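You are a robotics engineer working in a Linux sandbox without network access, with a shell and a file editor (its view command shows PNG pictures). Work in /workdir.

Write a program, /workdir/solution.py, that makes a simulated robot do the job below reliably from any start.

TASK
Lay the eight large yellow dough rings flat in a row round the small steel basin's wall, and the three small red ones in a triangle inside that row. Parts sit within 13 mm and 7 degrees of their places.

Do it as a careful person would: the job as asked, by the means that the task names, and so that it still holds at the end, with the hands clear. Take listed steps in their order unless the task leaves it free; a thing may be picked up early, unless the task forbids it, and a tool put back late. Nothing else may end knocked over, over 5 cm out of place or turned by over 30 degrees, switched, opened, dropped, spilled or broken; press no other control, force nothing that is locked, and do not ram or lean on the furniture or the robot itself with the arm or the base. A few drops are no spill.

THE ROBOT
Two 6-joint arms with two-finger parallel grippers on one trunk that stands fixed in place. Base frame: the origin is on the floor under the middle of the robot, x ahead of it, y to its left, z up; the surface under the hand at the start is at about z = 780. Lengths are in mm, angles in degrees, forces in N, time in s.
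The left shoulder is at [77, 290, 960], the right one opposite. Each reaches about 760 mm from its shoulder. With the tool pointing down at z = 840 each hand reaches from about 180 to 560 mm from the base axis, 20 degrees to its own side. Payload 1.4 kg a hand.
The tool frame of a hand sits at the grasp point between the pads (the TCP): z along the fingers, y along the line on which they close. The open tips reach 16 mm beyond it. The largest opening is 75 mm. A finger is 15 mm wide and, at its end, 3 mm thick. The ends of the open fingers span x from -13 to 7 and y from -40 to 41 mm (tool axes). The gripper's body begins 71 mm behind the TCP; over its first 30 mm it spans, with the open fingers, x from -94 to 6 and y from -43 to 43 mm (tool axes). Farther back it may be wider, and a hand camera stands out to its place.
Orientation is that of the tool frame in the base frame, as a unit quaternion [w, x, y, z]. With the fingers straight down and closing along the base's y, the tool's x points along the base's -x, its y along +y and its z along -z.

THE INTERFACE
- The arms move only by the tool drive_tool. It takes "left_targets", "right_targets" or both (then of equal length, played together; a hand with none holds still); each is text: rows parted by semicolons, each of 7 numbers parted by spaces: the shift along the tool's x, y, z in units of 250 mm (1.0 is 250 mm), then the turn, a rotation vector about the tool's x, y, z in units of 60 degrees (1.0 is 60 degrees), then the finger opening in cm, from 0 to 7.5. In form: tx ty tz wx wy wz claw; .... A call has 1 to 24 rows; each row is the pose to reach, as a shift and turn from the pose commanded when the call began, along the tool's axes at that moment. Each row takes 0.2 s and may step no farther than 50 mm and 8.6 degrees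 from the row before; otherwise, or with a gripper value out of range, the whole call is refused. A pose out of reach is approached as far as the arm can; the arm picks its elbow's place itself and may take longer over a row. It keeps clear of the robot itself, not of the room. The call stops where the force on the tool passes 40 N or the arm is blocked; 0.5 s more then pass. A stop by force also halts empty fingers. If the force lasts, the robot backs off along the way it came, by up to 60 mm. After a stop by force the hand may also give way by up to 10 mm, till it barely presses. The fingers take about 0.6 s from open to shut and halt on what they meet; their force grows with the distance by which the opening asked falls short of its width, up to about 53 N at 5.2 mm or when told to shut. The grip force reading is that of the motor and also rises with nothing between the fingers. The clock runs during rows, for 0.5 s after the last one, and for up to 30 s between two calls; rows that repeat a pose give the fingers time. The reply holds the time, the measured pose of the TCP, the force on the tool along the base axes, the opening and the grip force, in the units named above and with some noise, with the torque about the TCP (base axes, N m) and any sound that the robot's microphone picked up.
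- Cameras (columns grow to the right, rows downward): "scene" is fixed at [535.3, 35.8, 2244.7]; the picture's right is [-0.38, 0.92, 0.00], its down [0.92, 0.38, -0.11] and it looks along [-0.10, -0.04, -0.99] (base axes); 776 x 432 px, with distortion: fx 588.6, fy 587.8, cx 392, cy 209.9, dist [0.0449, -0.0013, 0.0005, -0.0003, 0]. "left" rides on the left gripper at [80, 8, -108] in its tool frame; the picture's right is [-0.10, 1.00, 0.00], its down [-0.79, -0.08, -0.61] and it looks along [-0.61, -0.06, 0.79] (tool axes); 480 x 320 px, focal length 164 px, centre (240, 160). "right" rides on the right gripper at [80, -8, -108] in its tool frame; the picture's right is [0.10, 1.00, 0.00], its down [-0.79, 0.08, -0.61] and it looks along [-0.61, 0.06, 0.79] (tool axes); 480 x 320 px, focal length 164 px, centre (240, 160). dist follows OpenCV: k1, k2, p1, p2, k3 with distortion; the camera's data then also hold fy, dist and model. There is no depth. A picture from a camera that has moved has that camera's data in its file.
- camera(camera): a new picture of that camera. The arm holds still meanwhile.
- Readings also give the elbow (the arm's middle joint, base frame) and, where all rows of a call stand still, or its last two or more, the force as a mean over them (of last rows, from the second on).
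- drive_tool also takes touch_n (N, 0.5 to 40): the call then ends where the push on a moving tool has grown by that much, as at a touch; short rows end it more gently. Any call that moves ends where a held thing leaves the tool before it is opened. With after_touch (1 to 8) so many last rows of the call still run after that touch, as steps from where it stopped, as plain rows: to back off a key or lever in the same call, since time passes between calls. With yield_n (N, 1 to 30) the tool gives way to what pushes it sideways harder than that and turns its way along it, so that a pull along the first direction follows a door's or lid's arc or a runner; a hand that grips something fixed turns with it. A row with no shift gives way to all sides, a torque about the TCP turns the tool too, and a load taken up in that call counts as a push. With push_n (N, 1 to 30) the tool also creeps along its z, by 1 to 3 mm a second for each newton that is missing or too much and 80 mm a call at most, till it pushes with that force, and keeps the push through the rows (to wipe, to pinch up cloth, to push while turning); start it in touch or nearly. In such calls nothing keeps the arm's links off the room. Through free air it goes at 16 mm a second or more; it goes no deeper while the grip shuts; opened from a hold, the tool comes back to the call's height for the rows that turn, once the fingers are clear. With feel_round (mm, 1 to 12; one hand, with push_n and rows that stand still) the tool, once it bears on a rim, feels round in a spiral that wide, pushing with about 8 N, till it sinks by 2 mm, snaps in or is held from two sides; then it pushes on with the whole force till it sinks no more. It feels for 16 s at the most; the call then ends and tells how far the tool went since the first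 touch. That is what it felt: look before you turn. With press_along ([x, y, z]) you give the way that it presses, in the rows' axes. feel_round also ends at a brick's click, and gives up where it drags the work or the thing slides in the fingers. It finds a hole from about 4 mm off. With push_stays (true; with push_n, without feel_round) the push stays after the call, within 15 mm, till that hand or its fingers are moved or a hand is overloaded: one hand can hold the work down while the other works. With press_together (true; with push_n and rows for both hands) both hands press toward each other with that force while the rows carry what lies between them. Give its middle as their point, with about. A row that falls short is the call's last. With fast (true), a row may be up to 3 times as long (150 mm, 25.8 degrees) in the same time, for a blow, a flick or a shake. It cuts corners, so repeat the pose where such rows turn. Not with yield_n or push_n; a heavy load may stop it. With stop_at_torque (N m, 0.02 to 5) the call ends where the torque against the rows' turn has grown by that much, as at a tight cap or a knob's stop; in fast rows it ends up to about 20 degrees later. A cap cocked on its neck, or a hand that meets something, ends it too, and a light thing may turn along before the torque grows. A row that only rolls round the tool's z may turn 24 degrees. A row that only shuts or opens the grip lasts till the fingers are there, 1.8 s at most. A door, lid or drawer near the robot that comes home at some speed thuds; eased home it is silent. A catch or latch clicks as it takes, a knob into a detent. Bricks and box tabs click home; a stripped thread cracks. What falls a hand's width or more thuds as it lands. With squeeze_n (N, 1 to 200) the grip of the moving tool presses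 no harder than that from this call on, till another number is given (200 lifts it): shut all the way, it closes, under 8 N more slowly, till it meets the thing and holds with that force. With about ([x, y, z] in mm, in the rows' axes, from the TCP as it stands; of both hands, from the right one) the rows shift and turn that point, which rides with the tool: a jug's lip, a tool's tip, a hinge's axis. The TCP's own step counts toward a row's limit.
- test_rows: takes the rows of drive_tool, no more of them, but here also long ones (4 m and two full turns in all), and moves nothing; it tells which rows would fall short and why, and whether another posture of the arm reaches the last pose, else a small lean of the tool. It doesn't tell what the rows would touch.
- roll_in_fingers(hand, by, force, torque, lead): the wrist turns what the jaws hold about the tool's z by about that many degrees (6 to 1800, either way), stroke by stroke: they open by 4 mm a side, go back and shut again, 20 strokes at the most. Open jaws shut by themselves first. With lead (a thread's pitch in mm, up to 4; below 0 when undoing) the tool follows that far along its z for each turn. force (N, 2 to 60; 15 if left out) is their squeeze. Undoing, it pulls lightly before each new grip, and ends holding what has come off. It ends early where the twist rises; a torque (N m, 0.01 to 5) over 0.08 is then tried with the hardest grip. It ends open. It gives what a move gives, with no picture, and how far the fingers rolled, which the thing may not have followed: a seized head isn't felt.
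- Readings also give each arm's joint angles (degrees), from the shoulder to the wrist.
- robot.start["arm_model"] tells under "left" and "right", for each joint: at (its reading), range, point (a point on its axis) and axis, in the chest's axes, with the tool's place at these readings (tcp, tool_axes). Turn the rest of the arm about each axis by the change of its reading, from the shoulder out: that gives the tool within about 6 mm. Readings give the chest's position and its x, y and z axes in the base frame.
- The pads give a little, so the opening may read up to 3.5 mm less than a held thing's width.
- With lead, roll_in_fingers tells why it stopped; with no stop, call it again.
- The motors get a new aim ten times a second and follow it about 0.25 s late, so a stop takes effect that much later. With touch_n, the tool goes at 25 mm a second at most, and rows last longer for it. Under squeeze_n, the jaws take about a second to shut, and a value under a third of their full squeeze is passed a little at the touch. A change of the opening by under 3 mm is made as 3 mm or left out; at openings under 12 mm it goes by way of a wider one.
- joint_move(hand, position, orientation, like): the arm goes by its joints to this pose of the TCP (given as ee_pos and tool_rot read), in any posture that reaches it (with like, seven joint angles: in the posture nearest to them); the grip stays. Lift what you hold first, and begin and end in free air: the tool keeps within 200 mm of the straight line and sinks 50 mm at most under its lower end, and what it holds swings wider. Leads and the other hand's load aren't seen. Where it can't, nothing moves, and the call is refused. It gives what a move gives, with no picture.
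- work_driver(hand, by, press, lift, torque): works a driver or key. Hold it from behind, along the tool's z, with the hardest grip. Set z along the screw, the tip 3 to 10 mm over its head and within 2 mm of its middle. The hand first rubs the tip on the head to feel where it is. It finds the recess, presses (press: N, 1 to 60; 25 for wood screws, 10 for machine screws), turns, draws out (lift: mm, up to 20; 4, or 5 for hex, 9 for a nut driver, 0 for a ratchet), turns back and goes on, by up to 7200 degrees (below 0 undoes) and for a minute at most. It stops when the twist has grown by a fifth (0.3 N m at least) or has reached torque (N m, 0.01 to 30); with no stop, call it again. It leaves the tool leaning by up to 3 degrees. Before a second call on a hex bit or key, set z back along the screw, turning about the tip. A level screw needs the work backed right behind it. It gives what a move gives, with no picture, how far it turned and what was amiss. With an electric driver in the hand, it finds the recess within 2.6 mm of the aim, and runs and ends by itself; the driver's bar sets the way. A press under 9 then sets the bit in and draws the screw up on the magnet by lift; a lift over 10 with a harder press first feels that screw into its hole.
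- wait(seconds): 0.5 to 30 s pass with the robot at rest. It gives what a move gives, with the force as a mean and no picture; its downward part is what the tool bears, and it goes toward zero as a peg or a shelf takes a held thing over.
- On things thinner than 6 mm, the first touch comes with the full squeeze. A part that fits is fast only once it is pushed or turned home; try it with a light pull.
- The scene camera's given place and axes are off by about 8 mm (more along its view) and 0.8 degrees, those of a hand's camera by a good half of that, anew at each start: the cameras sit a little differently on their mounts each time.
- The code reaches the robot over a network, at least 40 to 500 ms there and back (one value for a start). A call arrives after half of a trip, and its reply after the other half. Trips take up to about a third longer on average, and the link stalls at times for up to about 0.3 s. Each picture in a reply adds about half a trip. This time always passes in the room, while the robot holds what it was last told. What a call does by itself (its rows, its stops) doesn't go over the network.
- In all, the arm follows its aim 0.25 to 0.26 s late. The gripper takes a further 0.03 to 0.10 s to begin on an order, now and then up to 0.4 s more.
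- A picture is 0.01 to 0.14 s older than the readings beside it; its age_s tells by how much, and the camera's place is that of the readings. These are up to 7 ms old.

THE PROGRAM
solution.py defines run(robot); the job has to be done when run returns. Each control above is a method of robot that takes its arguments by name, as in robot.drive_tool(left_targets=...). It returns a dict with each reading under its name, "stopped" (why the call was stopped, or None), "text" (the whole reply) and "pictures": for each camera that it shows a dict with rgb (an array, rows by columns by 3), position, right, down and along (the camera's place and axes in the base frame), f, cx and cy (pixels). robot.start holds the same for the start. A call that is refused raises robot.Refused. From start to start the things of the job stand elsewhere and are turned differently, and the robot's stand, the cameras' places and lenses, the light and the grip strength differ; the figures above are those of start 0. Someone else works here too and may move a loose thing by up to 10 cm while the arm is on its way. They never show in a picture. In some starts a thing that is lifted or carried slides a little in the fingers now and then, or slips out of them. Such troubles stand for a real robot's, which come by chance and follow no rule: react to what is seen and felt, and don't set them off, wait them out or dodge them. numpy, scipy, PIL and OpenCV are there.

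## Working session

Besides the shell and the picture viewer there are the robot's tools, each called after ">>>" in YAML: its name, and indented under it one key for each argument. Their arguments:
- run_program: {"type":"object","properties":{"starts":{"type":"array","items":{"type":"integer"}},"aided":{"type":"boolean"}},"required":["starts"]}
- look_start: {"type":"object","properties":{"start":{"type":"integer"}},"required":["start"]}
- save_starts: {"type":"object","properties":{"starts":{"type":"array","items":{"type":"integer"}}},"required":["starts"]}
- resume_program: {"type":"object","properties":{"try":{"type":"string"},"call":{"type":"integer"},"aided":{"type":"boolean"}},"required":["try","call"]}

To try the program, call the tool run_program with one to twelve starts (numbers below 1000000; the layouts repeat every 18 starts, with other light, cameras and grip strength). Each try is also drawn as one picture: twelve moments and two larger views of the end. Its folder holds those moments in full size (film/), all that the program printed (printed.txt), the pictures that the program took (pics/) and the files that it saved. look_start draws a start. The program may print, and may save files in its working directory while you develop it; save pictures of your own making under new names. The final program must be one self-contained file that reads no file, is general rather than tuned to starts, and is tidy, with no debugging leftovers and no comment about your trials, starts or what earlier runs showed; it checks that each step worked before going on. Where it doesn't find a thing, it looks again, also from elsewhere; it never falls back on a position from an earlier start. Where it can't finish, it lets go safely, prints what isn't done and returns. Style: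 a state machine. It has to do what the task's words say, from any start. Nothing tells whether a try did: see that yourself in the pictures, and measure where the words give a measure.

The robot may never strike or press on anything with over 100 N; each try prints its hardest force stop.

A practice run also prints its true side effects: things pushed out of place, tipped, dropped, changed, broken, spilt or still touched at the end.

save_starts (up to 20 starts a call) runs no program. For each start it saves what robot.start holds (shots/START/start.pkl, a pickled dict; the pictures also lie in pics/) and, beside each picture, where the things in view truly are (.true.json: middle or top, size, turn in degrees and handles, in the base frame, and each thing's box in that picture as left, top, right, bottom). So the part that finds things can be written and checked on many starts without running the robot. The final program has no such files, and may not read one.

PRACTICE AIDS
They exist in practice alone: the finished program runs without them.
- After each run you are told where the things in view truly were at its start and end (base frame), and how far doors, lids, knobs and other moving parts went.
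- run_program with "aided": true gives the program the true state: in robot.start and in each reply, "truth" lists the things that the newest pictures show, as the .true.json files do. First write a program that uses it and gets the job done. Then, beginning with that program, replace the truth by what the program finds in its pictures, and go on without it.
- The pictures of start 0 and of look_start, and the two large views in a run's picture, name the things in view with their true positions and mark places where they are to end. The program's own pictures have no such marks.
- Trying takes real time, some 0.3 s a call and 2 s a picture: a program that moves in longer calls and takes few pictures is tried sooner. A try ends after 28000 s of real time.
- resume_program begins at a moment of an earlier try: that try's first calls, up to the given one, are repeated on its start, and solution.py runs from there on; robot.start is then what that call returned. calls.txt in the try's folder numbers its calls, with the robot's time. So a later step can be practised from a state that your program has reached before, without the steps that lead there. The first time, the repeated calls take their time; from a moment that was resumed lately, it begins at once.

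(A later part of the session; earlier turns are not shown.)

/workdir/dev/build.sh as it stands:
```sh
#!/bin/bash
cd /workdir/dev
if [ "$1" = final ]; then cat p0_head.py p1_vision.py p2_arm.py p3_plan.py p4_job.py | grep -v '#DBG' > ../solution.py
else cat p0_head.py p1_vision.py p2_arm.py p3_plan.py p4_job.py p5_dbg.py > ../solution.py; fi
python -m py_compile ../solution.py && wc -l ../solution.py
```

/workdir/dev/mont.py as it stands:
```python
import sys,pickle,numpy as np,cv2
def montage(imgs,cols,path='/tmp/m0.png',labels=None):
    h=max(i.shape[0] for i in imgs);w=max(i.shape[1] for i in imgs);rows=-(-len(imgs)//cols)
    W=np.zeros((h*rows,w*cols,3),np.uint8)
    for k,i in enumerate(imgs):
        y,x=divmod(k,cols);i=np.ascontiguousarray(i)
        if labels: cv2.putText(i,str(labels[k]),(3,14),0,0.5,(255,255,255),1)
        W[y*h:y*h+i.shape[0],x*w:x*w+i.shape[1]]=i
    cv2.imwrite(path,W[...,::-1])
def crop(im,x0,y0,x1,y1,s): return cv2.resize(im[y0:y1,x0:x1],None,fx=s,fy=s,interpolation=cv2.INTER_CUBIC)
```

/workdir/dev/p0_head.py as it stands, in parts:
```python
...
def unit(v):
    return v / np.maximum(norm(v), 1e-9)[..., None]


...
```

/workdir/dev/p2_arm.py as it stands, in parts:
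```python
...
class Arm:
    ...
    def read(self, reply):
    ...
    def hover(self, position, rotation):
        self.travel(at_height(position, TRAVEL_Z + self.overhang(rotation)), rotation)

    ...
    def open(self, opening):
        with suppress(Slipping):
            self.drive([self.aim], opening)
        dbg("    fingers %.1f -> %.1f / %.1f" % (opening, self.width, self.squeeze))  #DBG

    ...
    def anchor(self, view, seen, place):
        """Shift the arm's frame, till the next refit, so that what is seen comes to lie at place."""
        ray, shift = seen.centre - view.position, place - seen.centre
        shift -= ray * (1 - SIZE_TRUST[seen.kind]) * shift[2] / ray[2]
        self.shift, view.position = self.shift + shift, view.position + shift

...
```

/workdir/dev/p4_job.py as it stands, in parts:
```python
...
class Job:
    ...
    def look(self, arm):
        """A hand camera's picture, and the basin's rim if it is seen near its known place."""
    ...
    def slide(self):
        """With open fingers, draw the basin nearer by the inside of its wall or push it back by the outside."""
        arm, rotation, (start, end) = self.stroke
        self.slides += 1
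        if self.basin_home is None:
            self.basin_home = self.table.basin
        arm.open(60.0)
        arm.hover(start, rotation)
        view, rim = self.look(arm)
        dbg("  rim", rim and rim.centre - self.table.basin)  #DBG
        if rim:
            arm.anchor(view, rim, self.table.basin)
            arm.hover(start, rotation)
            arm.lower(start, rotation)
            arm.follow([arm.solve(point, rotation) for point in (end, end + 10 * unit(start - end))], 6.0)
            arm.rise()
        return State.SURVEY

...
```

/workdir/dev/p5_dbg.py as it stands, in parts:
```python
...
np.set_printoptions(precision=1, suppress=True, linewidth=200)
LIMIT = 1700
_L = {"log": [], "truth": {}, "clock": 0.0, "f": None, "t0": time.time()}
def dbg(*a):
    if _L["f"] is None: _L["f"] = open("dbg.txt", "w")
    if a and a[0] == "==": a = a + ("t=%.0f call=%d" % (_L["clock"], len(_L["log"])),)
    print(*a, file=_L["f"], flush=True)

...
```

View /workdir/runs/043_start1/film.png

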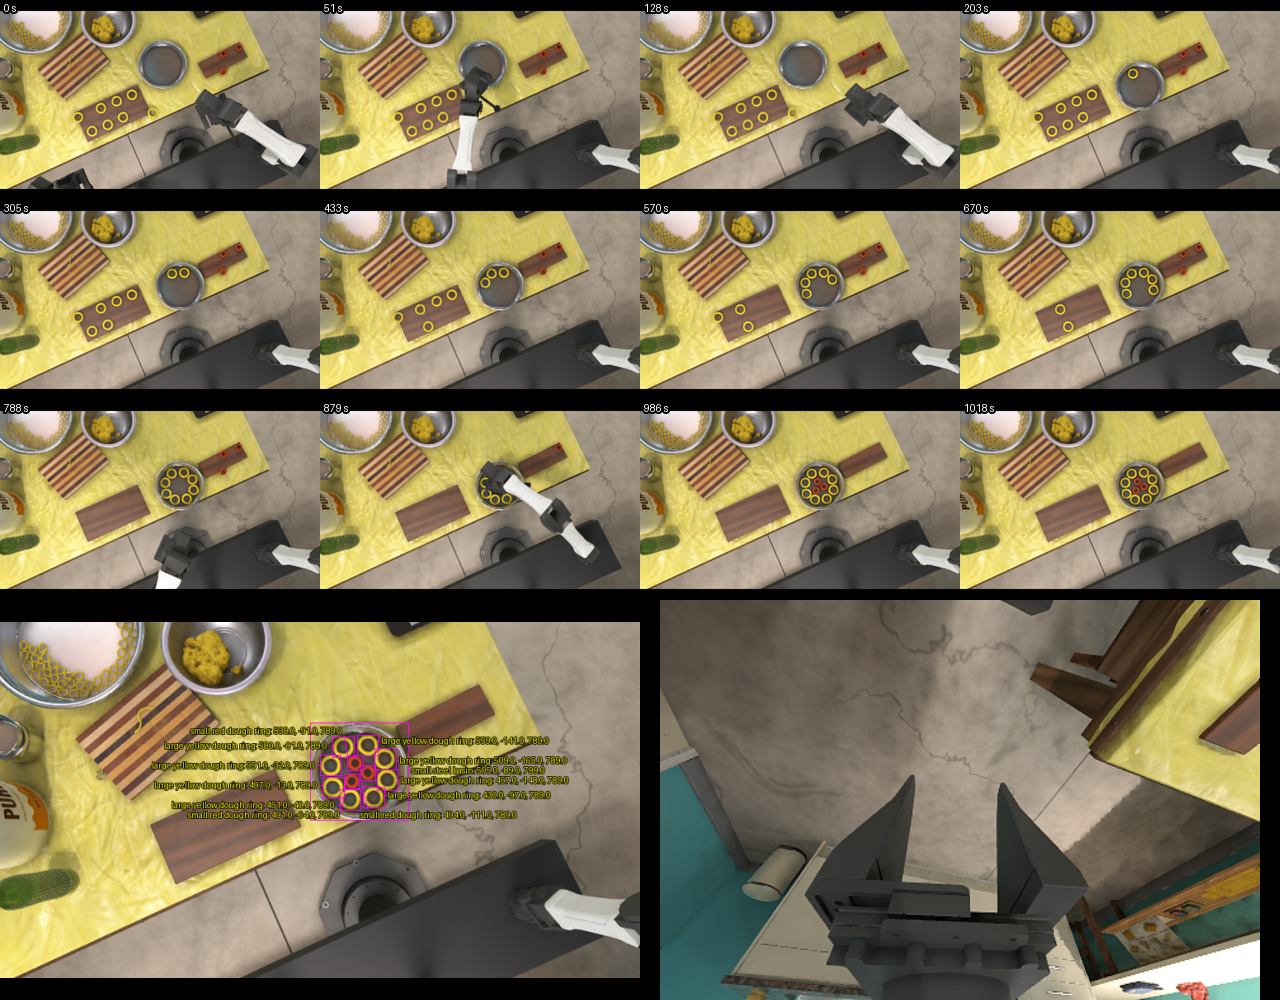

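```bash
cd /workdir; cat dev/v_look.py | head -60; cat dev/rec.py; ls runs/043_start1/pics | tail -14
```

```text
"""v_look.py RUN call call ... : hand pictures with the fitted outlines."""
from mont import *
from replay import *
run=sys.argv[1]; want=list(map(int,sys.argv[2:])); m,data=load(run); out={}
def draw(im,v,pts,col,S):
    for p in v.project(pts):
        if np.isfinite(p).all() and abs(p).max()<5000: cv2.circle(im,(int((p[0]+.5)*S),int((p[1]+.5)*S)),1,col,-1)
S=1.5
def canvas(v):
    k=getattr(v,'call',None)
    if k in want and k not in out: out[k]=cv2.resize(data[1][k][2]['pictures'][v.cam]['rgb'],None,fx=S,fy=S,interpolation=cv2.INTER_CUBIC)
    return out.get(k)
look0=m.Arm.look
def look(self):
    v=look0(self); v.call=m.fake.i-1; v.cam=self.side; canvas(v); return v
m.Arm.look=look
def wrap(name,col):
    f=getattr(m,name)
    def g(view,*a,**k):
        r=f(view,*a,**k); im=canvas(view)
        if im is not None:
            if name=='locate_basin':
                draw(im,view,m.outline(view.position,a[0],m.UP,m.RIM_RADIUS,m.RIM_TUBE,60)[0][:60],(255,0,255),S)
                if r: draw(im,view,m.outline(view.position,r.centre,m.UP,m.RIM_RADIUS,m.RIM_TUBE,120)[0][:120],col,S)
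            elif r: draw(im,view,m.outline(view.position,r.centre,r.normal,r.radius,m.TUBE,30)[0],col,S)
        return r
    setattr(m,name,g)
wrap('locate_basin',(0,255,0)); wrap('locate_ring',(0,120,255))
play(m,data,max(want)+2)
montage([out[k] for k in want if k in out],2,labels=[k for k in want if k in out]); print([k for k in want if k in out])
from mont import *
import glob
exec(''.join(open(f).read() for f in ('p0_head.py','p1_vision.py','p2_arm.py','p3_plan.py')))
np.set_printoptions(precision=1,suppress=True,linewidth=190)
def dbg(*a): pass
dbg_held=dbg
def looks(runs,pred=lambda l:True):
    for run in runs:
        rec=pickle.load(open('/tmp/rec_%s.pkl'%run,'rb')); st,log=pickle.load(open('/workdir/runs/%s/log.pkl'%run,'rb'))
        k,c=rec['off']
        for l in rec['looks']:
            if not pred(l): continue
            r=log[l['call']][2]; T=r.get('truth'); T=T.get('things',T) if isinstance(T,dict) else T
            def off(p): z=k*complex(p[0],p[1])+c; return np.array([z.real,z.imag,p[2]])
            l.update(run=run,pic=r['pictures'][l['side']],truth=[(x['name'],np.array(x['centre']),off(x['centre']),x.get('tilt'),x) for x in T or [] if 'centre' in x and ('dough ring' in x['name'] or 'small steel basin' in x['name'])],squeeze=log[l['call']-1][2].get(l['side']+'_gripper_force'),start=st)
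            l['R']=l['axes']@l['mount_axes'].T; l['p']=l['position']-l['R']@l['mount']
            yield l
def view_of(l,hide=True):
    v=View(l['pic']); v.position,v.axes=l['position'].copy(),l['axes'].copy(); w=l['width']
    parts=[corners(((-30,9),np.array([-1,1])*max(48,w/2+28),(-100,-66)))]
    for side in (-1,1): parts+=[finger(w,side)[:11],finger(w,side)[10:]]
    if hide:
        for part in parts: v.hide(l['p']+part@l['R'].T)
    return v
def draw(im,v,pts,col,S,o=(0,0)):
    for p in v.project(pts):
        if np.isfinite(p).all() and abs(p).max()<5000: cv2.circle(im,(int((p[0]+.5-o[0])*S),int((p[1]+.5-o[1])*S)),1,col,-1)
RUNS=sorted(f[9:-4] for f in glob.glob('/tmp/rec_*.pkl'))
622_scene.json
622_scene.png
626_right.json
626_right.png
629_scene.json
629_scene.png
633_right.json
633_right.png
636_scene.json
636_scene.png
640_right.json
640_right.png
643_scene.json
643_scene.png
```

```bash
cd /workdir/dev; export OMP_NUM_THREADS=1; cat replay.py; time python v_look.py 043_start1 66 67 68 563 564 565
```

```text
"""replay(run) -> module namespace, with a fake robot that feeds the logged replies."""
import pickle,os,sys,numpy as np
class End(BaseException): pass
class Fake:
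    class Refused(Exception): pass
    def __init__(s,start,log,upto=10**9): s.start,s.log,s.i,s.upto=start,log,0,upto
    def __getattr__(s,name):
        def call(**kw):
            if s.i>=min(len(s.log),s.upto): raise End()
            n,k,r=s.log[s.i]; assert n==name,(s.i,n,name); s.i+=1; return r
        return call
def load(run):
    d='/workdir/runs/'+run
    ns={'__name__':'sol'}; import types; m=types.ModuleType('sol'); sys.modules['sol']=m
    exec(open(d+'/solution.py').read(),m.__dict__)
    m._L['f']=open('/dev/null','w'); m.print=lambda *a,**k:None
    return m,pickle.load(open(d+'/log.pkl','rb'))
def play(m,data,upto=10**9):
    fake=Fake(*data,upto); m.fake=fake
    job=m._L['job']=m.Job(m._Spy(fake))
    try: job.run()
    except (End, KeyError): pass
    return job
[67, 564]
real	0m39.435s
user	0m38.470s
sys	0m0.839s
```

View /tmp/m0.png

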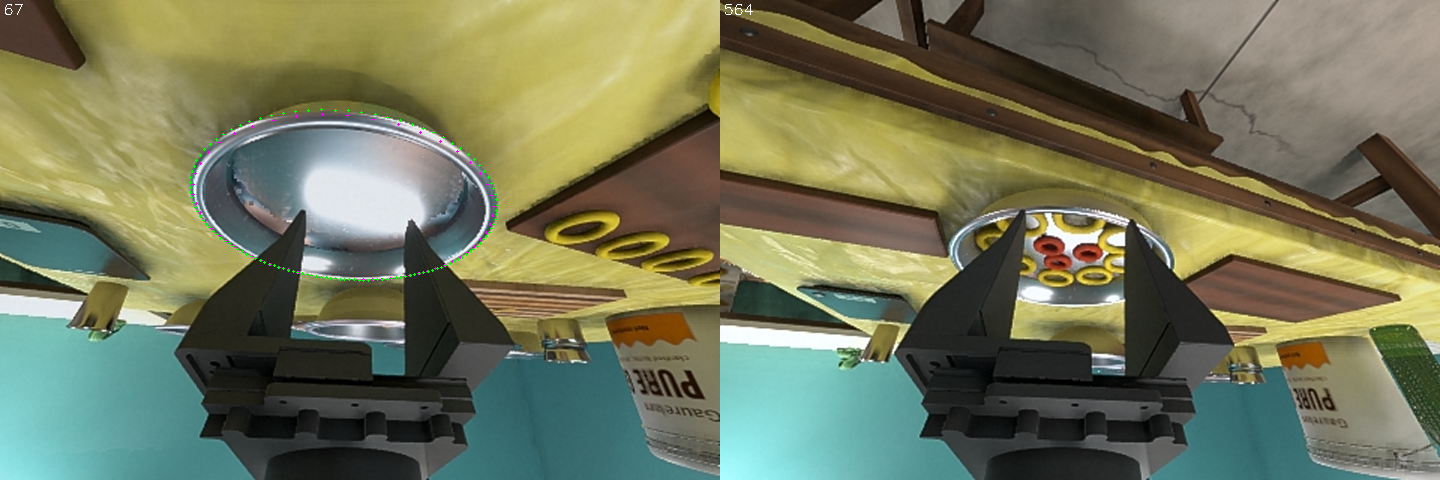

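```bash
cd /workdir/dev; python - <<'E'
s=open('p4_job.py').read()
old="""        arm.open(60.0)
        arm.hover(start, rotation)
        view, rim = self.look(arm)
"""
new="""        arm.open(60.0)
        arm.hover(basin + 80 * unit(start - basin), rotation)
        view, rim = self.look(arm)
"""
assert old in s
s=s.replace(old,new)
old="""        arm, rotation, (start, end) = self.stroke
        self.slides += 1
        if self.basin_home is None:
            self.basin_home = self.table.basin
"""
new="""        (arm, rotation, (start, end)), basin = self.stroke, self.table.basin
        self.slides += 1
        if self.basin_home is None:
            self.basin_home = basin
"""
assert old in s
s=s.replace(old,new)
s=s.replace("""        dbg("  rim", rim and rim.centre - self.table.basin)  #DBG
        if rim:
            arm.anchor(view, rim, self.table.basin)
""","""        dbg("  rim", rim and rim.centre - basin)  #DBG
        if rim:
            arm.anchor(view, rim, basin)
""")
open('p4_job.py','w').write(s)
s=open('p5_dbg.py').read()
s=s.replace("LIMIT = 1700","LIMIT = 1900")
open('p5_dbg.py','w').write(s)
E
./build.sh
```

```text
1855 ../solution.py
```

>>> run_program:
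  starts: [216,217,218,219,221,222,223,224,227,228,230,233]
  aided: true

```text
start 216: the program ran to its end; ended at 1038 s after 561 calls; force stops 0; side effects: none; picture: runs/044_start216/film.png
truly, at the start (base frame, mm): small steel basin middle [547.0, -106.0, 799.0], turned -87.0 degrees; large yellow dough ring middle [404.0, 393.0, 797.0], turned 47.0 degrees; large yellow dough ring middle [343.0, 293.0, 794.0], turned 155.0 degrees; large yellow dough ring middle [331.0, 205.0, 794.0], turned 128.0 degrees; large yellow dough ring middle [371.0, 97.0, 797.0], turned 178.0 degrees; large yellow dough ring middle [487.0, 358.0, 797.0], turned 84.0 degrees; large yellow dough ring middle [507.0, 264.0, 797.0], turned -55.0 degrees; large yellow dough ring middle [466.0, 185.0, 797.0], turned -21.0 degrees; large yellow dough ring middle [452.0, 103.0, 797.0], turned -82.0 degrees; small red dough ring middle [390.0, -306.0, 797.0], turned -104.0 degrees; small red dough ring middle [430.0, -397.0, 797.0], turned -13.0 degrees; small red dough ring middle [349.0, -483.0, 797.0], turned -48.0 degrees; bottle cap middle [460.0, 642.0, 1028.0], turned -90.0 degrees; green water bottle middle [460.0, 642.0, 907.0], turned -90.0 degrees; wide pastry board middle [426.0, 235.0, 786.0], turned -98.0 degrees; narrow pastry board middle [397.0, -422.0, 786.0], turned -98.0 degrees
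truly, at the end (base frame, mm): small steel basin middle [517.0, -121.0, 799.0], turned -90.0 degrees; large yellow dough ring middle [467.0, -176.0, 789.0], turned -99.0 degrees; large yellow dough ring middle [440.0, -122.0, 789.0], turned 22.0 degrees; large yellow dough ring middle [593.0, -125.0, 789.0], turned -51.0 degrees; large yellow dough ring middle [567.0, -175.0, 789.0], turned 86.0 degrees; large yellow dough ring middle [516.0, -197.0, 789.0], turned -122.0 degrees; large yellow dough ring middle [468.0, -71.0, 789.0], turned -102.0 degrees; large yellow dough ring middle [516.0, -45.0, 789.0], turned 92.0 degrees; large yellow dough ring middle [572.0, -69.0, 789.0], turned 10.0 degrees; small red dough ring middle [543.0, -120.0, 789.0], turned 2.0 degrees; small red dough ring middle [504.0, -143.0, 789.0], turned -14.0 degrees; small red dough ring middle [506.0, -99.0, 789.0], turned -107.0 degrees; narrow pastry board middle [397.0, -422.0, 786.0], turned -98.0 degrees; green water bottle middle [460.0, 642.0, 907.0], turned -90.0 degrees
truly, parts that move: kitchen scale tare button slides from 0 (shut) to 2 (open) mm: -0 at the start, -0 to -0 on the way, -0 at the end; hanging ring turns from -1 (shut) to 100 (open) degrees: -0.4 at the start, -0.4 to -0.4 on the way, -0.4 at the end
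All rings lie in their places.
clock 1038 calls 561 real 1969

start 217: the program ran to its end; ended at 1091 s after 607 calls; force stops 0; side effects: none; picture: runs/044_start217/film.png
truly, at the start (base frame, mm): small steel basin middle [638.0, -56.0, 799.0], turned -88.0 degrees; large yellow dough ring middle [479.0, 403.0, 797.0], turned -171.0 degrees; large yellow dough ring middle [476.0, 320.0, 797.0], turned -136.0 degrees; large yellow dough ring middle [479.0, 235.0, 797.0], turned -163.0 degrees; large yellow dough ring middle [436.0, 90.0, 792.0], turned -100.0 degrees; large yellow dough ring middle [572.0, 440.0, 797.0], turned -93.0 degrees; large yellow dough ring middle [566.0, 318.0, 797.0], turned -165.0 degrees; large yellow dough ring middle [566.0, 231.0, 797.0], turned -12.0 degrees; large yellow dough ring middle [564.0, 148.0, 797.0], turned -74.0 degrees; small red dough ring middle [479.0, -324.0, 793.0], turned 20.0 degrees; small red dough ring middle [563.0, -361.0, 797.0], turned 174.0 degrees; small red dough ring middle [560.0, -448.0, 797.0], turned -63.0 degrees; narrow pastry board middle [534.0, -348.0, 786.0], turned -87.0 degrees; bottle cap middle [560.0, 692.0, 1028.0], turned -90.0 degrees; green water bottle middle [560.0, 692.0, 907.0], turned -90.0 degrees; wide pastry board middle [520.0, 275.0, 786.0], turned -90.0 degrees
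truly, at the end (base frame, mm): small steel basin middle [641.0, -56.0, 799.0], turned -88.0 degrees; large yellow dough ring middle [692.0, -4.0, 789.0], turned 57.0 degrees; large yellow dough ring middle [640.0, -133.0, 789.0], turned -123.0 degrees; large yellow dough ring middle [693.0, -112.0, 789.0], turned -58.0 degrees; large yellow dough ring middle [711.0, -58.0, 789.0], turned -125.0 degrees; large yellow dough ring middle [568.0, -58.0, 789.0], turned -110.0 degrees; large yellow dough ring middle [641.0, 20.0, 789.0], turned 104.0 degrees; large yellow dough ring middle [587.0, -2.0, 789.0], turned -62.0 degrees; large yellow dough ring middle [590.0, -113.0, 789.0], turned 125.0 degrees; small red dough ring middle [629.0, -34.0, 789.0], turned -28.0 degrees; small red dough ring middle [664.0, -58.0, 789.0], turned 175.0 degrees; small red dough ring middle [629.0, -82.0, 789.0], turned 125.0 degrees
truly, parts that move: hanging ring turns from -1 (shut) to 100 (open) degrees: -0.4 at the start, -0.4 to -0.4 on the way, -0.4 at the end; kitchen scale tare button slides from 0 (shut) to 2 (open) mm: -0 at the start, -0 to -0 on the way, -0 at the end
All rings lie in their places.
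clock 1091 calls 607 real 1997

start 218: the program ran to its end; ended at 1093 s after 624 calls; force stops 0; side effects: none; picture: runs/044_start218/film.png
truly, at the start (base frame, mm): small steel basin middle [559.0, -148.0, 799.0], turned -3.0 degrees; large yellow dough ring middle [383.0, 325.0, 793.0], turned 58.0 degrees; large yellow dough ring middle [430.0, 225.0, 797.0], turned -138.0 degrees; large yellow dough ring middle [429.0, 141.0, 797.0], turned -166.0 degrees; large yellow dough ring middle [422.0, 52.0, 797.0], turned 7.0 degrees; large yellow dough ring middle [516.0, 352.0, 796.0], turned -15.0 degrees; large yellow dough ring middle [562.0, 233.0, 795.0], turned -57.0 degrees; large yellow dough ring middle [516.0, 133.0, 797.0], turned -15.0 degrees; large yellow dough ring middle [518.0, 29.0, 797.0], turned -87.0 degrees; small red dough ring middle [486.0, -545.0, 793.0], turned -68.0 degrees; small red dough ring middle [497.0, -394.0, 797.0], turned 107.0 degrees; small red dough ring middle [466.0, -475.0, 797.0], turned 108.0 degrees; bottle cap middle [510.0, 592.0, 1028.0], turned -90.0 degrees; green water bottle middle [510.0, 592.0, 907.0], turned -90.0 degrees; narrow pastry board middle [471.0, -420.0, 786.0], turned -87.0 degrees; wide pastry board middle [472.0, 179.0, 786.0], turned -93.0 degrees
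truly, at the end (base frame, mm): small steel basin middle [561.0, -146.0, 799.0], turned -3.0 degrees; large yellow dough ring middle [566.0, -72.0, 789.0], turned -39.0 degrees; large yellow dough ring middle [608.0, -202.0, 789.0], turned 100.0 degrees; large yellow dough ring middle [620.0, -98.0, 789.0], turned 142.0 degrees; large yellow dough ring middle [636.0, -149.0, 789.0], turned -11.0 degrees; large yellow dough ring middle [513.0, -88.0, 789.0], turned -122.0 degrees; large yellow dough ring middle [488.0, -138.0, 789.0], turned 57.0 degrees; large yellow dough ring middle [554.0, -222.0, 789.0], turned -70.0 degrees; large yellow dough ring middle [505.0, -195.0, 789.0], turned 27.0 degrees; small red dough ring middle [549.0, -123.0, 789.0], turned -92.0 degrees; small red dough ring middle [547.0, -172.0, 789.0], turned 130.0 degrees; small red dough ring middle [583.0, -151.0, 789.0], turned 110.0 degrees; green water bottle middle [510.0, 592.0, 907.0], turned -90.0 degrees; narrow pastry board middle [471.0, -420.0, 786.0], turned -87.0 degrees
truly, parts that move: kitchen scale tare button slides from 0 (shut) to 2 (open) mm: -0 at the start, -0 to -0 on the way, -0 at the end; hanging ring turns from -1 (shut) to 100 (open) degrees: -0.4 at the start, -0.4 to -0.4 on the way, -0.4 at the end
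All rings lie in their places.
clock 1092 calls 624 real 2012

start 219: the program ran to its end; ended at 973 s after 535 calls; force stops 0; side effects: none; picture: runs/044_start219/film.png
truly, at the start (base frame, mm): small steel basin middle [439.0, -159.0, 799.0], turned -89.0 degrees; large yellow dough ring middle [362.0, 355.0, 797.0], turned -178.0 degrees; large yellow dough ring middle [305.0, 276.0, 796.0], turned 58.0 degrees; large yellow dough ring middle [383.0, 193.0, 797.0], turned 6.0 degrees; large yellow dough ring middle [287.0, 93.0, 797.0], turned 15.0 degrees; large yellow dough ring middle [463.0, 362.0, 797.0], turned -67.0 degrees; large yellow dough ring middle [465.0, 274.0, 797.0], turned 156.0 degrees; large yellow dough ring middle [462.0, 175.0, 797.0], turned 65.0 degrees; large yellow dough ring middle [463.0, 90.0, 793.0], turned 12.0 degrees; small red dough ring middle [342.0, -360.0, 797.0], turned -164.0 degrees; small red dough ring middle [484.0, -385.0, 785.0], turned 150.0 degrees; small red dough ring middle [335.0, -543.0, 797.0], turned -168.0 degrees; wide pastry board middle [385.0, 223.0, 786.0], turned -98.0 degrees; narrow pastry board middle [351.0, -428.0, 786.0], turned -84.0 degrees; striped board middle [672.0, 259.0, 788.0], turned -73.0 degrees
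truly, at the end (base frame, mm): small steel basin middle [440.0, -160.0, 799.0], turned -90.0 degrees; large yellow dough ring middle [494.0, -107.0, 789.0], turned -106.0 degrees; large yellow dough ring middle [370.0, -159.0, 789.0], turned -105.0 degrees; large yellow dough ring middle [491.0, -214.0, 789.0], turned 154.0 degrees; large yellow dough ring middle [515.0, -161.0, 789.0], turned 40.0 degrees; large yellow dough ring middle [440.0, -236.0, 789.0], turned -174.0 degrees; large yellow dough ring middle [389.0, -213.0, 789.0], turned -24.0 degrees; large yellow dough ring middle [388.0, -104.0, 789.0], turned 72.0 degrees; large yellow dough ring middle [437.0, -83.0, 789.0], turned -62.0 degrees; small red dough ring middle [428.0, -180.0, 789.0], turned -20.0 degrees; small red dough ring middle [465.0, -159.0, 789.0], turned 126.0 degrees; small red dough ring middle [429.0, -139.0, 789.0], turned -54.0 degrees; green water bottle middle [410.0, 592.0, 907.0], turned -90.0 degrees; narrow pastry board middle [351.0, -428.0, 786.0], turned -84.0 degrees
truly, parts that move: hanging ring turns from -1 (shut) to 100 (open) degrees: -0.4 at the start, -0.4 to -0.4 on the way, -0.4 at the end; kitchen scale tare button slides from 0 (shut) to 2 (open) mm: -0 at the start, -0 to -0 on the way, -0 at the end
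All rings lie in their places.
clock 973 calls 535 real 1825

start 221: the program ran to its end; ended at 1289 s after 590 calls; force stops 0; side effects: none; picture: runs/044_start221/film.png
truly, at the start (base frame, mm): small steel basin middle [455.0, -66.0, 799.0], turned -87.0 degrees; large yellow dough ring middle [394.0, 383.0, 797.0], turned -168.0 degrees; large yellow dough ring middle [395.0, 299.0, 797.0], turned -133.0 degrees; large yellow dough ring middle [402.0, 215.0, 797.0], turned -160.0 degrees; large yellow dough ring middle [391.0, 114.0, 797.0], turned 30.0 degrees; large yellow dough ring middle [477.0, 389.0, 797.0], turned 94.0 degrees; large yellow dough ring middle [485.0, 302.0, 797.0], turned -162.0 degrees; large yellow dough ring middle [489.0, 215.0, 797.0], turned -10.0 degrees; large yellow dough ring middle [517.0, 127.0, 797.0], turned 8.0 degrees; small red dough ring middle [421.0, -357.0, 797.0], turned 94.0 degrees; small red dough ring middle [410.0, -463.0, 797.0], turned -58.0 degrees; small red dough ring middle [352.0, -506.0, 797.0], turned -42.0 degrees; narrow pastry board middle [425.0, -409.0, 786.0], turned -114.0 degrees; wide pastry board middle [441.0, 257.0, 786.0], turned -87.0 degrees
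truly, at the end (base frame, mm): small steel basin middle [519.0, -138.0, 799.0], turned -85.0 degrees; large yellow dough ring middle [466.0, -193.0, 789.0], turned -153.0 degrees; large yellow dough ring middle [573.0, -190.0, 789.0], turned -164.0 degrees; large yellow dough ring middle [571.0, -86.0, 789.0], turned -64.0 degrees; large yellow dough ring middle [594.0, -139.0, 789.0], turned 1.0 degrees; large yellow dough ring middle [463.0, -85.0, 789.0], turned 42.0 degrees; large yellow dough ring middle [518.0, -65.0, 789.0], turned -77.0 degrees; large yellow dough ring middle [519.0, -214.0, 789.0], turned -66.0 degrees; large yellow dough ring middle [447.0, -139.0, 789.0], turned -125.0 degrees; small red dough ring middle [507.0, -159.0, 789.0], turned 130.0 degrees; small red dough ring middle [545.0, -139.0, 789.0], turned -57.0 degrees; small red dough ring middle [507.0, -114.0, 789.0], turned 48.0 degrees; bottle cap middle [460.0, 642.0, 1028.0], turned -90.0 degrees; green water bottle middle [460.0, 642.0, 907.0], turned -90.0 degrees; narrow pastry board middle [426.0, -409.0, 786.0], turned -114.0 degrees
truly, parts that move: hanging ring turns from -1 (shut) to 100 (open) degrees: -0.4 at the start, -0.4 to -0.4 on the way, -0.4 at the end; kitchen scale tare button slides from 0 (shut) to 2 (open) mm: -0 at the start, -0 to -0 on the way, -0 at the end
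All rings lie in their places.
clock 1288 calls 590 real 2398

start 222: the program ran to its end; ended at 817 s after 447 calls; force stops 0; side effects: none; picture: runs/044_start222/film.png
truly, at the start (base frame, mm): small steel basin middle [376.0, -44.0, 799.0], turned -95.0 degrees; large yellow dough ring middle [258.0, 451.0, 797.0], turned -152.0 degrees; large yellow dough ring middle [269.0, 334.0, 797.0], turned -134.0 degrees; large yellow dough ring middle [273.0, 250.0, 797.0], turned -162.0 degrees; large yellow dough ring middle [224.0, 156.0, 794.0], turned 0.0 degrees; large yellow dough ring middle [405.0, 421.0, 793.0], turned -43.0 degrees; large yellow dough ring middle [359.0, 334.0, 797.0], turned -163.0 degrees; large yellow dough ring middle [361.0, 248.0, 797.0], turned -11.0 degrees; large yellow dough ring middle [405.0, 170.0, 795.0], turned 15.0 degrees; small red dough ring middle [352.0, -257.0, 791.0], turned 153.0 degrees; small red dough ring middle [278.0, -259.0, 797.0], turned 71.0 degrees; small red dough ring middle [304.0, -422.0, 797.0], turned 49.0 degrees; wide pastry board middle [314.0, 291.0, 786.0], turned -89.0 degrees; narrow pastry board middle [288.0, -323.0, 786.0], turned -95.0 degrees; dough scrap middle [676.0, 83.0, 794.0]; striped board middle [622.0, 359.0, 788.0], turned -73.0 degrees
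truly, at the end (base frame, mm): small steel basin middle [376.0, -45.0, 799.0], turned -95.0 degrees; large yellow dough ring middle [327.0, -103.0, 789.0], turned -156.0 degrees; large yellow dough ring middle [448.0, -42.0, 789.0], turned 39.0 degrees; large yellow dough ring middle [378.0, 32.0, 789.0], turned 108.0 degrees; large yellow dough ring middle [303.0, -46.0, 789.0], turned 1.0 degrees; large yellow dough ring middle [323.0, 7.0, 789.0], turned -29.0 degrees; large yellow dough ring middle [428.0, 11.0, 789.0], turned 118.0 degrees; large yellow dough ring middle [376.0, -121.0, 789.0], turned 176.0 degrees; large yellow dough ring middle [426.0, -98.0, 789.0], turned -35.0 degrees; small red dough ring middle [363.0, -23.0, 789.0], turned 113.0 degrees; small red dough ring middle [399.0, -45.0, 789.0], turned 35.0 degrees; small red dough ring middle [365.0, -67.0, 789.0], turned 48.0 degrees; bottle cap middle [360.0, 692.0, 1028.0], turned -90.0 degrees; green water bottle middle [360.0, 692.0, 907.0], turned -90.0 degrees; narrow pastry board middle [288.0, -323.0, 786.0], turned -95.0 degrees; wide pastry board middle [314.0, 291.0, 786.0], turned -89.0 degrees
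truly, parts that move: hanging ring turns from -1 (shut) to 100 (open) degrees: -0.4 at the start, -0.4 to -0.4 on the way, -0.4 at the end; kitchen scale tare button slides from 0 (shut) to 2 (open) mm: -0 at the start, -0 to -0 on the way, -0 at the end
A yellow ring seems to have left the fingers.
All rings lie in their places.
clock 817 calls 447 real 1467

start 223: the program ran to its end; ended at 731 s after 421 calls; force stops 0; side effects: none; picture: runs/044_start223/film.png
truly, at the start (base frame, mm): small steel basin middle [466.0, -108.0, 799.0], turned -93.0 degrees; large yellow dough ring middle [328.0, 400.0, 797.0], turned -62.0 degrees; large yellow dough ring middle [311.0, 316.0, 797.0], turned -175.0 degrees; large yellow dough ring middle [273.0, 215.0, 793.0], turned -140.0 degrees; large yellow dough ring middle [321.0, 107.0, 797.0], turned -123.0 degrees; large yellow dough ring middle [441.0, 368.0, 797.0], turned 81.0 degrees; large yellow dough ring middle [428.0, 281.0, 797.0], turned -175.0 degrees; large yellow dough ring middle [431.0, 200.0, 797.0], turned 85.0 degrees; large yellow dough ring middle [443.0, 85.0, 793.0], turned -111.0 degrees; small red dough ring middle [296.0, -387.0, 791.0], turned 18.0 degrees; small red dough ring middle [377.0, -307.0, 797.0], turned -79.0 degrees; small red dough ring middle [398.0, -500.0, 792.0], turned -165.0 degrees; wide pastry board middle [375.0, 247.0, 786.0], turned -100.0 degrees; narrow pastry board middle [355.0, -375.0, 786.0], turned -90.0 degrees
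truly, at the end (base frame, mm): small steel basin middle [465.0, -107.0, 799.0], turned -92.0 degrees; large yellow dough ring middle [412.0, -56.0, 789.0], turned -64.0 degrees; large yellow dough ring middle [390.0, -109.0, 789.0], turned -133.0 degrees; large yellow dough ring middle [520.0, -160.0, 789.0], turned 5.0 degrees; large yellow dough ring middle [540.0, -108.0, 789.0], turned -156.0 degrees; large yellow dough ring middle [470.0, -183.0, 789.0], turned -88.0 degrees; large yellow dough ring middle [466.0, -33.0, 789.0], turned 143.0 degrees; large yellow dough ring middle [417.0, -166.0, 789.0], turned -84.0 degrees; large yellow dough ring middle [519.0, -54.0, 789.0], turned -70.0 degrees; small red dough ring middle [453.0, -128.0, 789.0], turned 27.0 degrees; small red dough ring middle [491.0, -108.0, 789.0], turned -72.0 degrees; small red dough ring middle [455.0, -83.0, 789.0], turned -174.0 degrees; green water bottle middle [410.0, 642.0, 907.0], turned -90.0 degrees; narrow pastry board middle [354.0, -373.0, 786.0], turned -90.0 degrees; wide pastry board middle [376.0, 250.0, 786.0], turned -100.0 degrees
truly, parts that move: kitchen scale tare button slides from 0 (shut) to 2 (open) mm: -0 at the start, -0 to -0 on the way, -0 at the end; hanging ring turns from -1 (shut) to 100 (open) degrees: -0.4 at the start, -0.4 to -0.4 on the way, -0.4 at the end
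All rings lie in their places.
clock 731 calls 421 real 1390

start 224: the program ran to its end; ended at 1202 s after 572 calls; force stops 0; side effects: none; picture: runs/044_start224/film.png
truly, at the start (base frame, mm): small steel basin middle [565.0, -131.0, 799.0], turned -88.0 degrees; large yellow dough ring middle [387.0, 348.0, 797.0], turned 178.0 degrees; large yellow dough ring middle [397.0, 245.0, 797.0], turned 164.0 degrees; large yellow dough ring middle [417.0, 147.0, 797.0], turned -65.0 degrees; large yellow dough ring middle [407.0, 54.0, 797.0], turned 14.0 degrees; large yellow dough ring middle [548.0, 350.0, 796.0], turned -90.0 degrees; large yellow dough ring middle [545.0, 251.0, 797.0], turned 0.0 degrees; large yellow dough ring middle [552.0, 140.0, 797.0], turned 14.0 degrees; large yellow dough ring middle [520.0, 43.0, 797.0], turned -74.0 degrees; small red dough ring middle [407.0, -335.0, 797.0], turned 137.0 degrees; small red dough ring middle [451.0, -397.0, 797.0], turned 81.0 degrees; small red dough ring middle [467.0, -552.0, 794.0], turned 120.0 degrees; bottle cap middle [510.0, 592.0, 1028.0], turned -90.0 degrees; green water bottle middle [510.0, 592.0, 907.0], turned -90.0 degrees; wide pastry board middle [470.0, 199.0, 786.0], turned -87.0 degrees; narrow pastry board middle [450.0, -427.0, 786.0], turned -83.0 degrees
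truly, at the end (base frame, mm): small steel basin middle [569.0, -132.0, 799.0], turned -91.0 degrees; large yellow dough ring middle [565.0, -208.0, 789.0], turned 175.0 degrees; large yellow dough ring middle [513.0, -183.0, 789.0], turned -11.0 degrees; large yellow dough ring middle [618.0, -184.0, 789.0], turned 171.0 degrees; large yellow dough ring middle [645.0, -135.0, 789.0], turned 11.0 degrees; large yellow dough ring middle [493.0, -128.0, 789.0], turned 166.0 degrees; large yellow dough ring middle [567.0, -58.0, 789.0], turned -37.0 degrees; large yellow dough ring middle [515.0, -79.0, 789.0], turned 16.0 degrees; large yellow dough ring middle [620.0, -79.0, 789.0], turned -50.0 degrees; small red dough ring middle [558.0, -155.0, 789.0], turned -138.0 degrees; small red dough ring middle [595.0, -132.0, 789.0], turned 128.0 degrees; small red dough ring middle [559.0, -110.0, 789.0], turned -78.0 degrees; green water bottle middle [510.0, 592.0, 907.0], turned -90.0 degrees; narrow pastry board middle [450.0, -427.0, 786.0], turned -83.0 degrees
truly, parts that move: kitchen scale tare button slides from 0 (shut) to 2 (open) mm: -0 at the start, -0 to -0 on the way, -0 at the end; hanging ring turns from -1 (shut) to 100 (open) degrees: -0.4 at the start, -0.4 to -0.4 on the way, -0.4 at the end
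All rings lie in their places.
clock 1201 calls 572 real 2161

start 227: the program ran to its end; ended at 975 s after 477 calls; force stops 0; side effects: none; picture: runs/044_start227/film.png
truly, at the start (base frame, mm): small steel basin middle [492.0, -59.0, 799.0], turned -88.0 degrees; large yellow dough ring middle [454.0, 446.0, 797.0], turned -15.0 degrees; large yellow dough ring middle [426.0, 320.0, 797.0], turned -136.0 degrees; large yellow dough ring middle [429.0, 235.0, 797.0], turned -163.0 degrees; large yellow dough ring middle [374.0, 121.0, 793.0], turned 122.0 degrees; large yellow dough ring middle [547.0, 407.0, 797.0], turned 75.0 degrees; large yellow dough ring middle [516.0, 318.0, 797.0], turned -165.0 degrees; large yellow dough ring middle [516.0, 231.0, 797.0], turned -12.0 degrees; large yellow dough ring middle [514.0, 148.0, 797.0], turned -74.0 degrees; small red dough ring middle [476.0, -235.0, 797.0], turned -65.0 degrees; small red dough ring middle [416.0, -284.0, 797.0], turned -172.0 degrees; small red dough ring middle [509.0, -420.0, 792.0], turned 177.0 degrees; wide pastry board middle [470.0, 275.0, 786.0], turned -90.0 degrees; narrow pastry board middle [444.0, -324.0, 786.0], turned -85.0 degrees
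truly, at the end (base frame, mm): small steel basin middle [493.0, -60.0, 799.0], turned -89.0 degrees; large yellow dough ring middle [437.0, -8.0, 789.0], turned -63.0 degrees; large yellow dough ring middle [544.0, -114.0, 789.0], turned 159.0 degrees; large yellow dough ring middle [439.0, -114.0, 789.0], turned -79.0 degrees; large yellow dough ring middle [569.0, -60.0, 789.0], turned -21.0 degrees; large yellow dough ring middle [418.0, -63.0, 789.0], turned 92.0 degrees; large yellow dough ring middle [490.0, -136.0, 789.0], turned 153.0 degrees; large yellow dough ring middle [547.0, -8.0, 789.0], turned -43.0 degrees; large yellow dough ring middle [491.0, 15.0, 789.0], turned -15.0 degrees; small red dough ring middle [519.0, -61.0, 789.0], turned 55.0 degrees; small red dough ring middle [479.0, -84.0, 789.0], turned -88.0 degrees; small red dough ring middle [479.0, -40.0, 789.0], turned -68.0 degrees; bottle cap middle [510.0, 692.0, 1028.0], turned -90.0 degrees; green water bottle middle [510.0, 692.0, 907.0], turned -90.0 degrees; narrow pastry board middle [444.0, -324.0, 786.0], turned -85.0 degrees
truly, parts that move: hanging ring turns from -1 (shut) to 100 (open) degrees: -0.4 at the start, -0.4 to -0.4 on the way, -0.4 at the end; kitchen scale tare button slides from 0 (shut) to 2 (open) mm: -0 at the start, -0 to -0 on the way, -0 at the end
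All rings lie in their places.
clock 974 calls 477 real 1862

start 228: the program ran to its end; ended at 1220 s after 594 calls; force stops 0; side effects: none; picture: runs/044_start228/film.png
truly, at the start (base frame, mm): small steel basin middle [577.0, -163.0, 799.0], turned -91.0 degrees; large yellow dough ring middle [468.0, 343.0, 797.0], turned -69.0 degrees; large yellow dough ring middle [473.0, 224.0, 797.0], turned -136.0 degrees; large yellow dough ring middle [486.0, 142.0, 797.0], turned 99.0 degrees; large yellow dough ring middle [458.0, 38.0, 797.0], turned -157.0 degrees; large yellow dough ring middle [594.0, 313.0, 797.0], turned -155.0 degrees; large yellow dough ring middle [563.0, 222.0, 797.0], turned -165.0 degrees; large yellow dough ring middle [581.0, 130.0, 797.0], turned 119.0 degrees; large yellow dough ring middle [549.0, 26.0, 797.0], turned 62.0 degrees; small red dough ring middle [468.0, -379.0, 797.0], turned 4.0 degrees; small red dough ring middle [522.0, -527.0, 797.0], turned 15.0 degrees; small red dough ring middle [549.0, -396.0, 797.0], turned -6.0 degrees; bottle cap middle [560.0, 592.0, 1028.0], turned -90.0 degrees; green water bottle middle [560.0, 592.0, 907.0], turned -90.0 degrees; wide pastry board middle [517.0, 179.0, 786.0], turned -90.0 degrees; narrow pastry board middle [512.0, -460.0, 786.0], turned -87.0 degrees
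truly, at the end (base frame, mm): small steel basin middle [576.0, -164.0, 799.0], turned -90.0 degrees; large yellow dough ring middle [575.0, -240.0, 789.0], turned 159.0 degrees; large yellow dough ring middle [627.0, -219.0, 789.0], turned 158.0 degrees; large yellow dough ring middle [627.0, -112.0, 789.0], turned -75.0 degrees; large yellow dough ring middle [652.0, -163.0, 789.0], turned 174.0 degrees; large yellow dough ring middle [521.0, -216.0, 789.0], turned -64.0 degrees; large yellow dough ring middle [575.0, -90.0, 789.0], turned -14.0 degrees; large yellow dough ring middle [523.0, -110.0, 789.0], turned 113.0 degrees; large yellow dough ring middle [503.0, -161.0, 789.0], turned 111.0 degrees; small red dough ring middle [603.0, -166.0, 789.0], turned 52.0 degrees; small red dough ring middle [564.0, -144.0, 789.0], turned -146.0 degrees; small red dough ring middle [565.0, -186.0, 789.0], turned -60.0 degrees; bottle cap middle [560.0, 592.0, 1028.0], turned -90.0 degrees; green water bottle middle [560.0, 592.0, 907.0], turned -90.0 degrees
truly, parts that move: kitchen scale tare button slides from 0 (shut) to 2 (open) mm: -0 at the start, -0 to -0 on the way, -0 at the end; hanging ring turns from -1 (shut) to 100 (open) degrees: -0.4 at the start, -0.4 to -0.4 on the way, -0.4 at the end
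All rings lie in their places.
clock 1219 calls 594 real 2216

start 230: the program ran to its end; ended at 924 s after 483 calls; force stops 0; side effects: none; picture: runs/044_start230/film.png
truly, at the start (base frame, mm): small steel basin middle [449.0, -52.0, 799.0], turned 88.0 degrees; large yellow dough ring middle [302.0, 459.0, 792.0], turned -30.0 degrees; large yellow dough ring middle [344.0, 331.0, 797.0], turned -135.0 degrees; large yellow dough ring middle [348.0, 246.0, 797.0], turned -162.0 degrees; large yellow dough ring middle [346.0, 158.0, 797.0], turned 11.0 degrees; large yellow dough ring middle [460.0, 453.0, 794.0], turned 79.0 degrees; large yellow dough ring middle [467.0, 330.0, 797.0], turned -36.0 degrees; large yellow dough ring middle [435.0, 244.0, 797.0], turned -12.0 degrees; large yellow dough ring middle [434.0, 161.0, 797.0], turned -73.0 degrees; small red dough ring middle [414.0, -281.0, 797.0], turned -25.0 degrees; small red dough ring middle [303.0, -401.0, 793.0], turned 121.0 degrees; small red dough ring middle [398.0, -455.0, 794.0], turned 40.0 degrees; bottle cap middle [410.0, 692.0, 1028.0], turned -90.0 degrees; green water bottle middle [410.0, 692.0, 907.0], turned -90.0 degrees; wide pastry board middle [389.0, 287.0, 786.0], turned -89.0 degrees; narrow pastry board middle [359.0, -380.0, 786.0], turned -99.0 degrees
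truly, at the end (base frame, mm): small steel basin middle [444.0, -52.0, 799.0], turned 88.0 degrees; large yellow dough ring middle [517.0, -53.0, 789.0], turned 166.0 degrees; large yellow dough ring middle [494.0, -108.0, 789.0], turned -167.0 degrees; large yellow dough ring middle [396.0, -111.0, 789.0], turned -126.0 degrees; large yellow dough ring middle [443.0, 22.0, 789.0], turned 71.0 degrees; large yellow dough ring middle [370.0, -58.0, 789.0], turned -74.0 degrees; large yellow dough ring middle [392.0, 0.0, 789.0], turned 36.0 degrees; large yellow dough ring middle [495.0, 5.0, 789.0], turned -83.0 degrees; large yellow dough ring middle [445.0, -128.0, 789.0], turned 173.0 degrees; small red dough ring middle [467.0, -51.0, 789.0], turned -26.0 degrees; small red dough ring middle [431.0, -32.0, 789.0], turned 74.0 degrees; small red dough ring middle [428.0, -75.0, 789.0], turned 139.0 degrees; green water bottle middle [410.0, 692.0, 907.0], turned -90.0 degrees; narrow pastry board middle [359.0, -379.0, 786.0], turned -99.0 degrees; wide pastry board middle [389.0, 287.0, 786.0], turned -89.0 degrees
truly, parts that move: hanging ring turns from -1 (shut) to 100 (open) degrees: -0.4 at the start, -0.4 to -0.4 on the way, -0.4 at the end; kitchen scale tare button slides from 0 (shut) to 2 (open) mm: -0 at the start, -0 to -0 on the way, -0 at the end
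All rings lie in their places.
clock 924 calls 483 real 1753

start 233: the program ran to its end; ended at 732 s after 412 calls; force stops 0; side effects: none; picture: runs/044_start233/film.png
truly, at the start (base frame, mm): small steel basin middle [360.0, -150.0, 799.0], turned -90.0 degrees; large yellow dough ring middle [283.0, 325.0, 797.0], turned 177.0 degrees; large yellow dough ring middle [244.0, 215.0, 797.0], turned 86.0 degrees; large yellow dough ring middle [231.0, 127.0, 795.0], turned -43.0 degrees; large yellow dough ring middle [276.0, 46.0, 797.0], turned 10.0 degrees; large yellow dough ring middle [382.0, 358.0, 793.0], turned 63.0 degrees; large yellow dough ring middle [366.0, 218.0, 797.0], turned -165.0 degrees; large yellow dough ring middle [366.0, 131.0, 797.0], turned -13.0 degrees; large yellow dough ring middle [384.0, 22.0, 797.0], turned -125.0 degrees; small red dough ring middle [280.0, -359.0, 793.0], turned 37.0 degrees; small red dough ring middle [360.0, -456.0, 797.0], turned -111.0 degrees; small red dough ring middle [348.0, -519.0, 797.0], turned -71.0 degrees; wide pastry board middle [320.0, 175.0, 786.0], turned -90.0 degrees; narrow pastry board middle [320.0, -474.0, 786.0], turned -94.0 degrees
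truly, at the end (base frame, mm): small steel basin middle [357.0, -148.0, 799.0], turned -89.0 degrees; large yellow dough ring middle [302.0, -97.0, 789.0], turned 140.0 degrees; large yellow dough ring middle [359.0, -224.0, 789.0], turned 58.0 degrees; large yellow dough ring middle [307.0, -205.0, 789.0], turned -39.0 degrees; large yellow dough ring middle [431.0, -146.0, 789.0], turned -133.0 degrees; large yellow dough ring middle [286.0, -149.0, 789.0], turned -157.0 degrees; large yellow dough ring middle [358.0, -71.0, 789.0], turned 154.0 degrees; large yellow dough ring middle [407.0, -97.0, 789.0], turned 29.0 degrees; large yellow dough ring middle [408.0, -202.0, 789.0], turned -107.0 degrees; small red dough ring middle [337.0, -126.0, 789.0], turned 179.0 degrees; small red dough ring middle [379.0, -149.0, 789.0], turned 39.0 degrees; small red dough ring middle [344.0, -171.0, 789.0], turned 101.0 degrees; bottle cap middle [360.0, 592.0, 1028.0], turned -90.0 degrees; green water bottle middle [360.0, 592.0, 907.0], turned -90.0 degrees; narrow pastry board middle [320.0, -474.0, 786.0], turned -94.0 degrees; pail handle middle [486.0, 752.0, 982.0], turned to -0.0 degrees (shut 0.0, open 200.0)
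truly, parts that move: pail handle turns from 0 (shut) to 200 (open) degrees: -0 at the start, -0 to -0 on the way, -0 at the end; hanging ring turns from -1 (shut) to 100 (open) degrees: -0.4 at the start, -0.4 to -0.4 on the way, -0.4 at the end; kitchen scale tare button slides from 0 (shut) to 2 (open) mm: -0 at the start, -0 to -0 on the way, -0 at the end
All rings lie in their places.
clock 732 calls 412 real 1409
```

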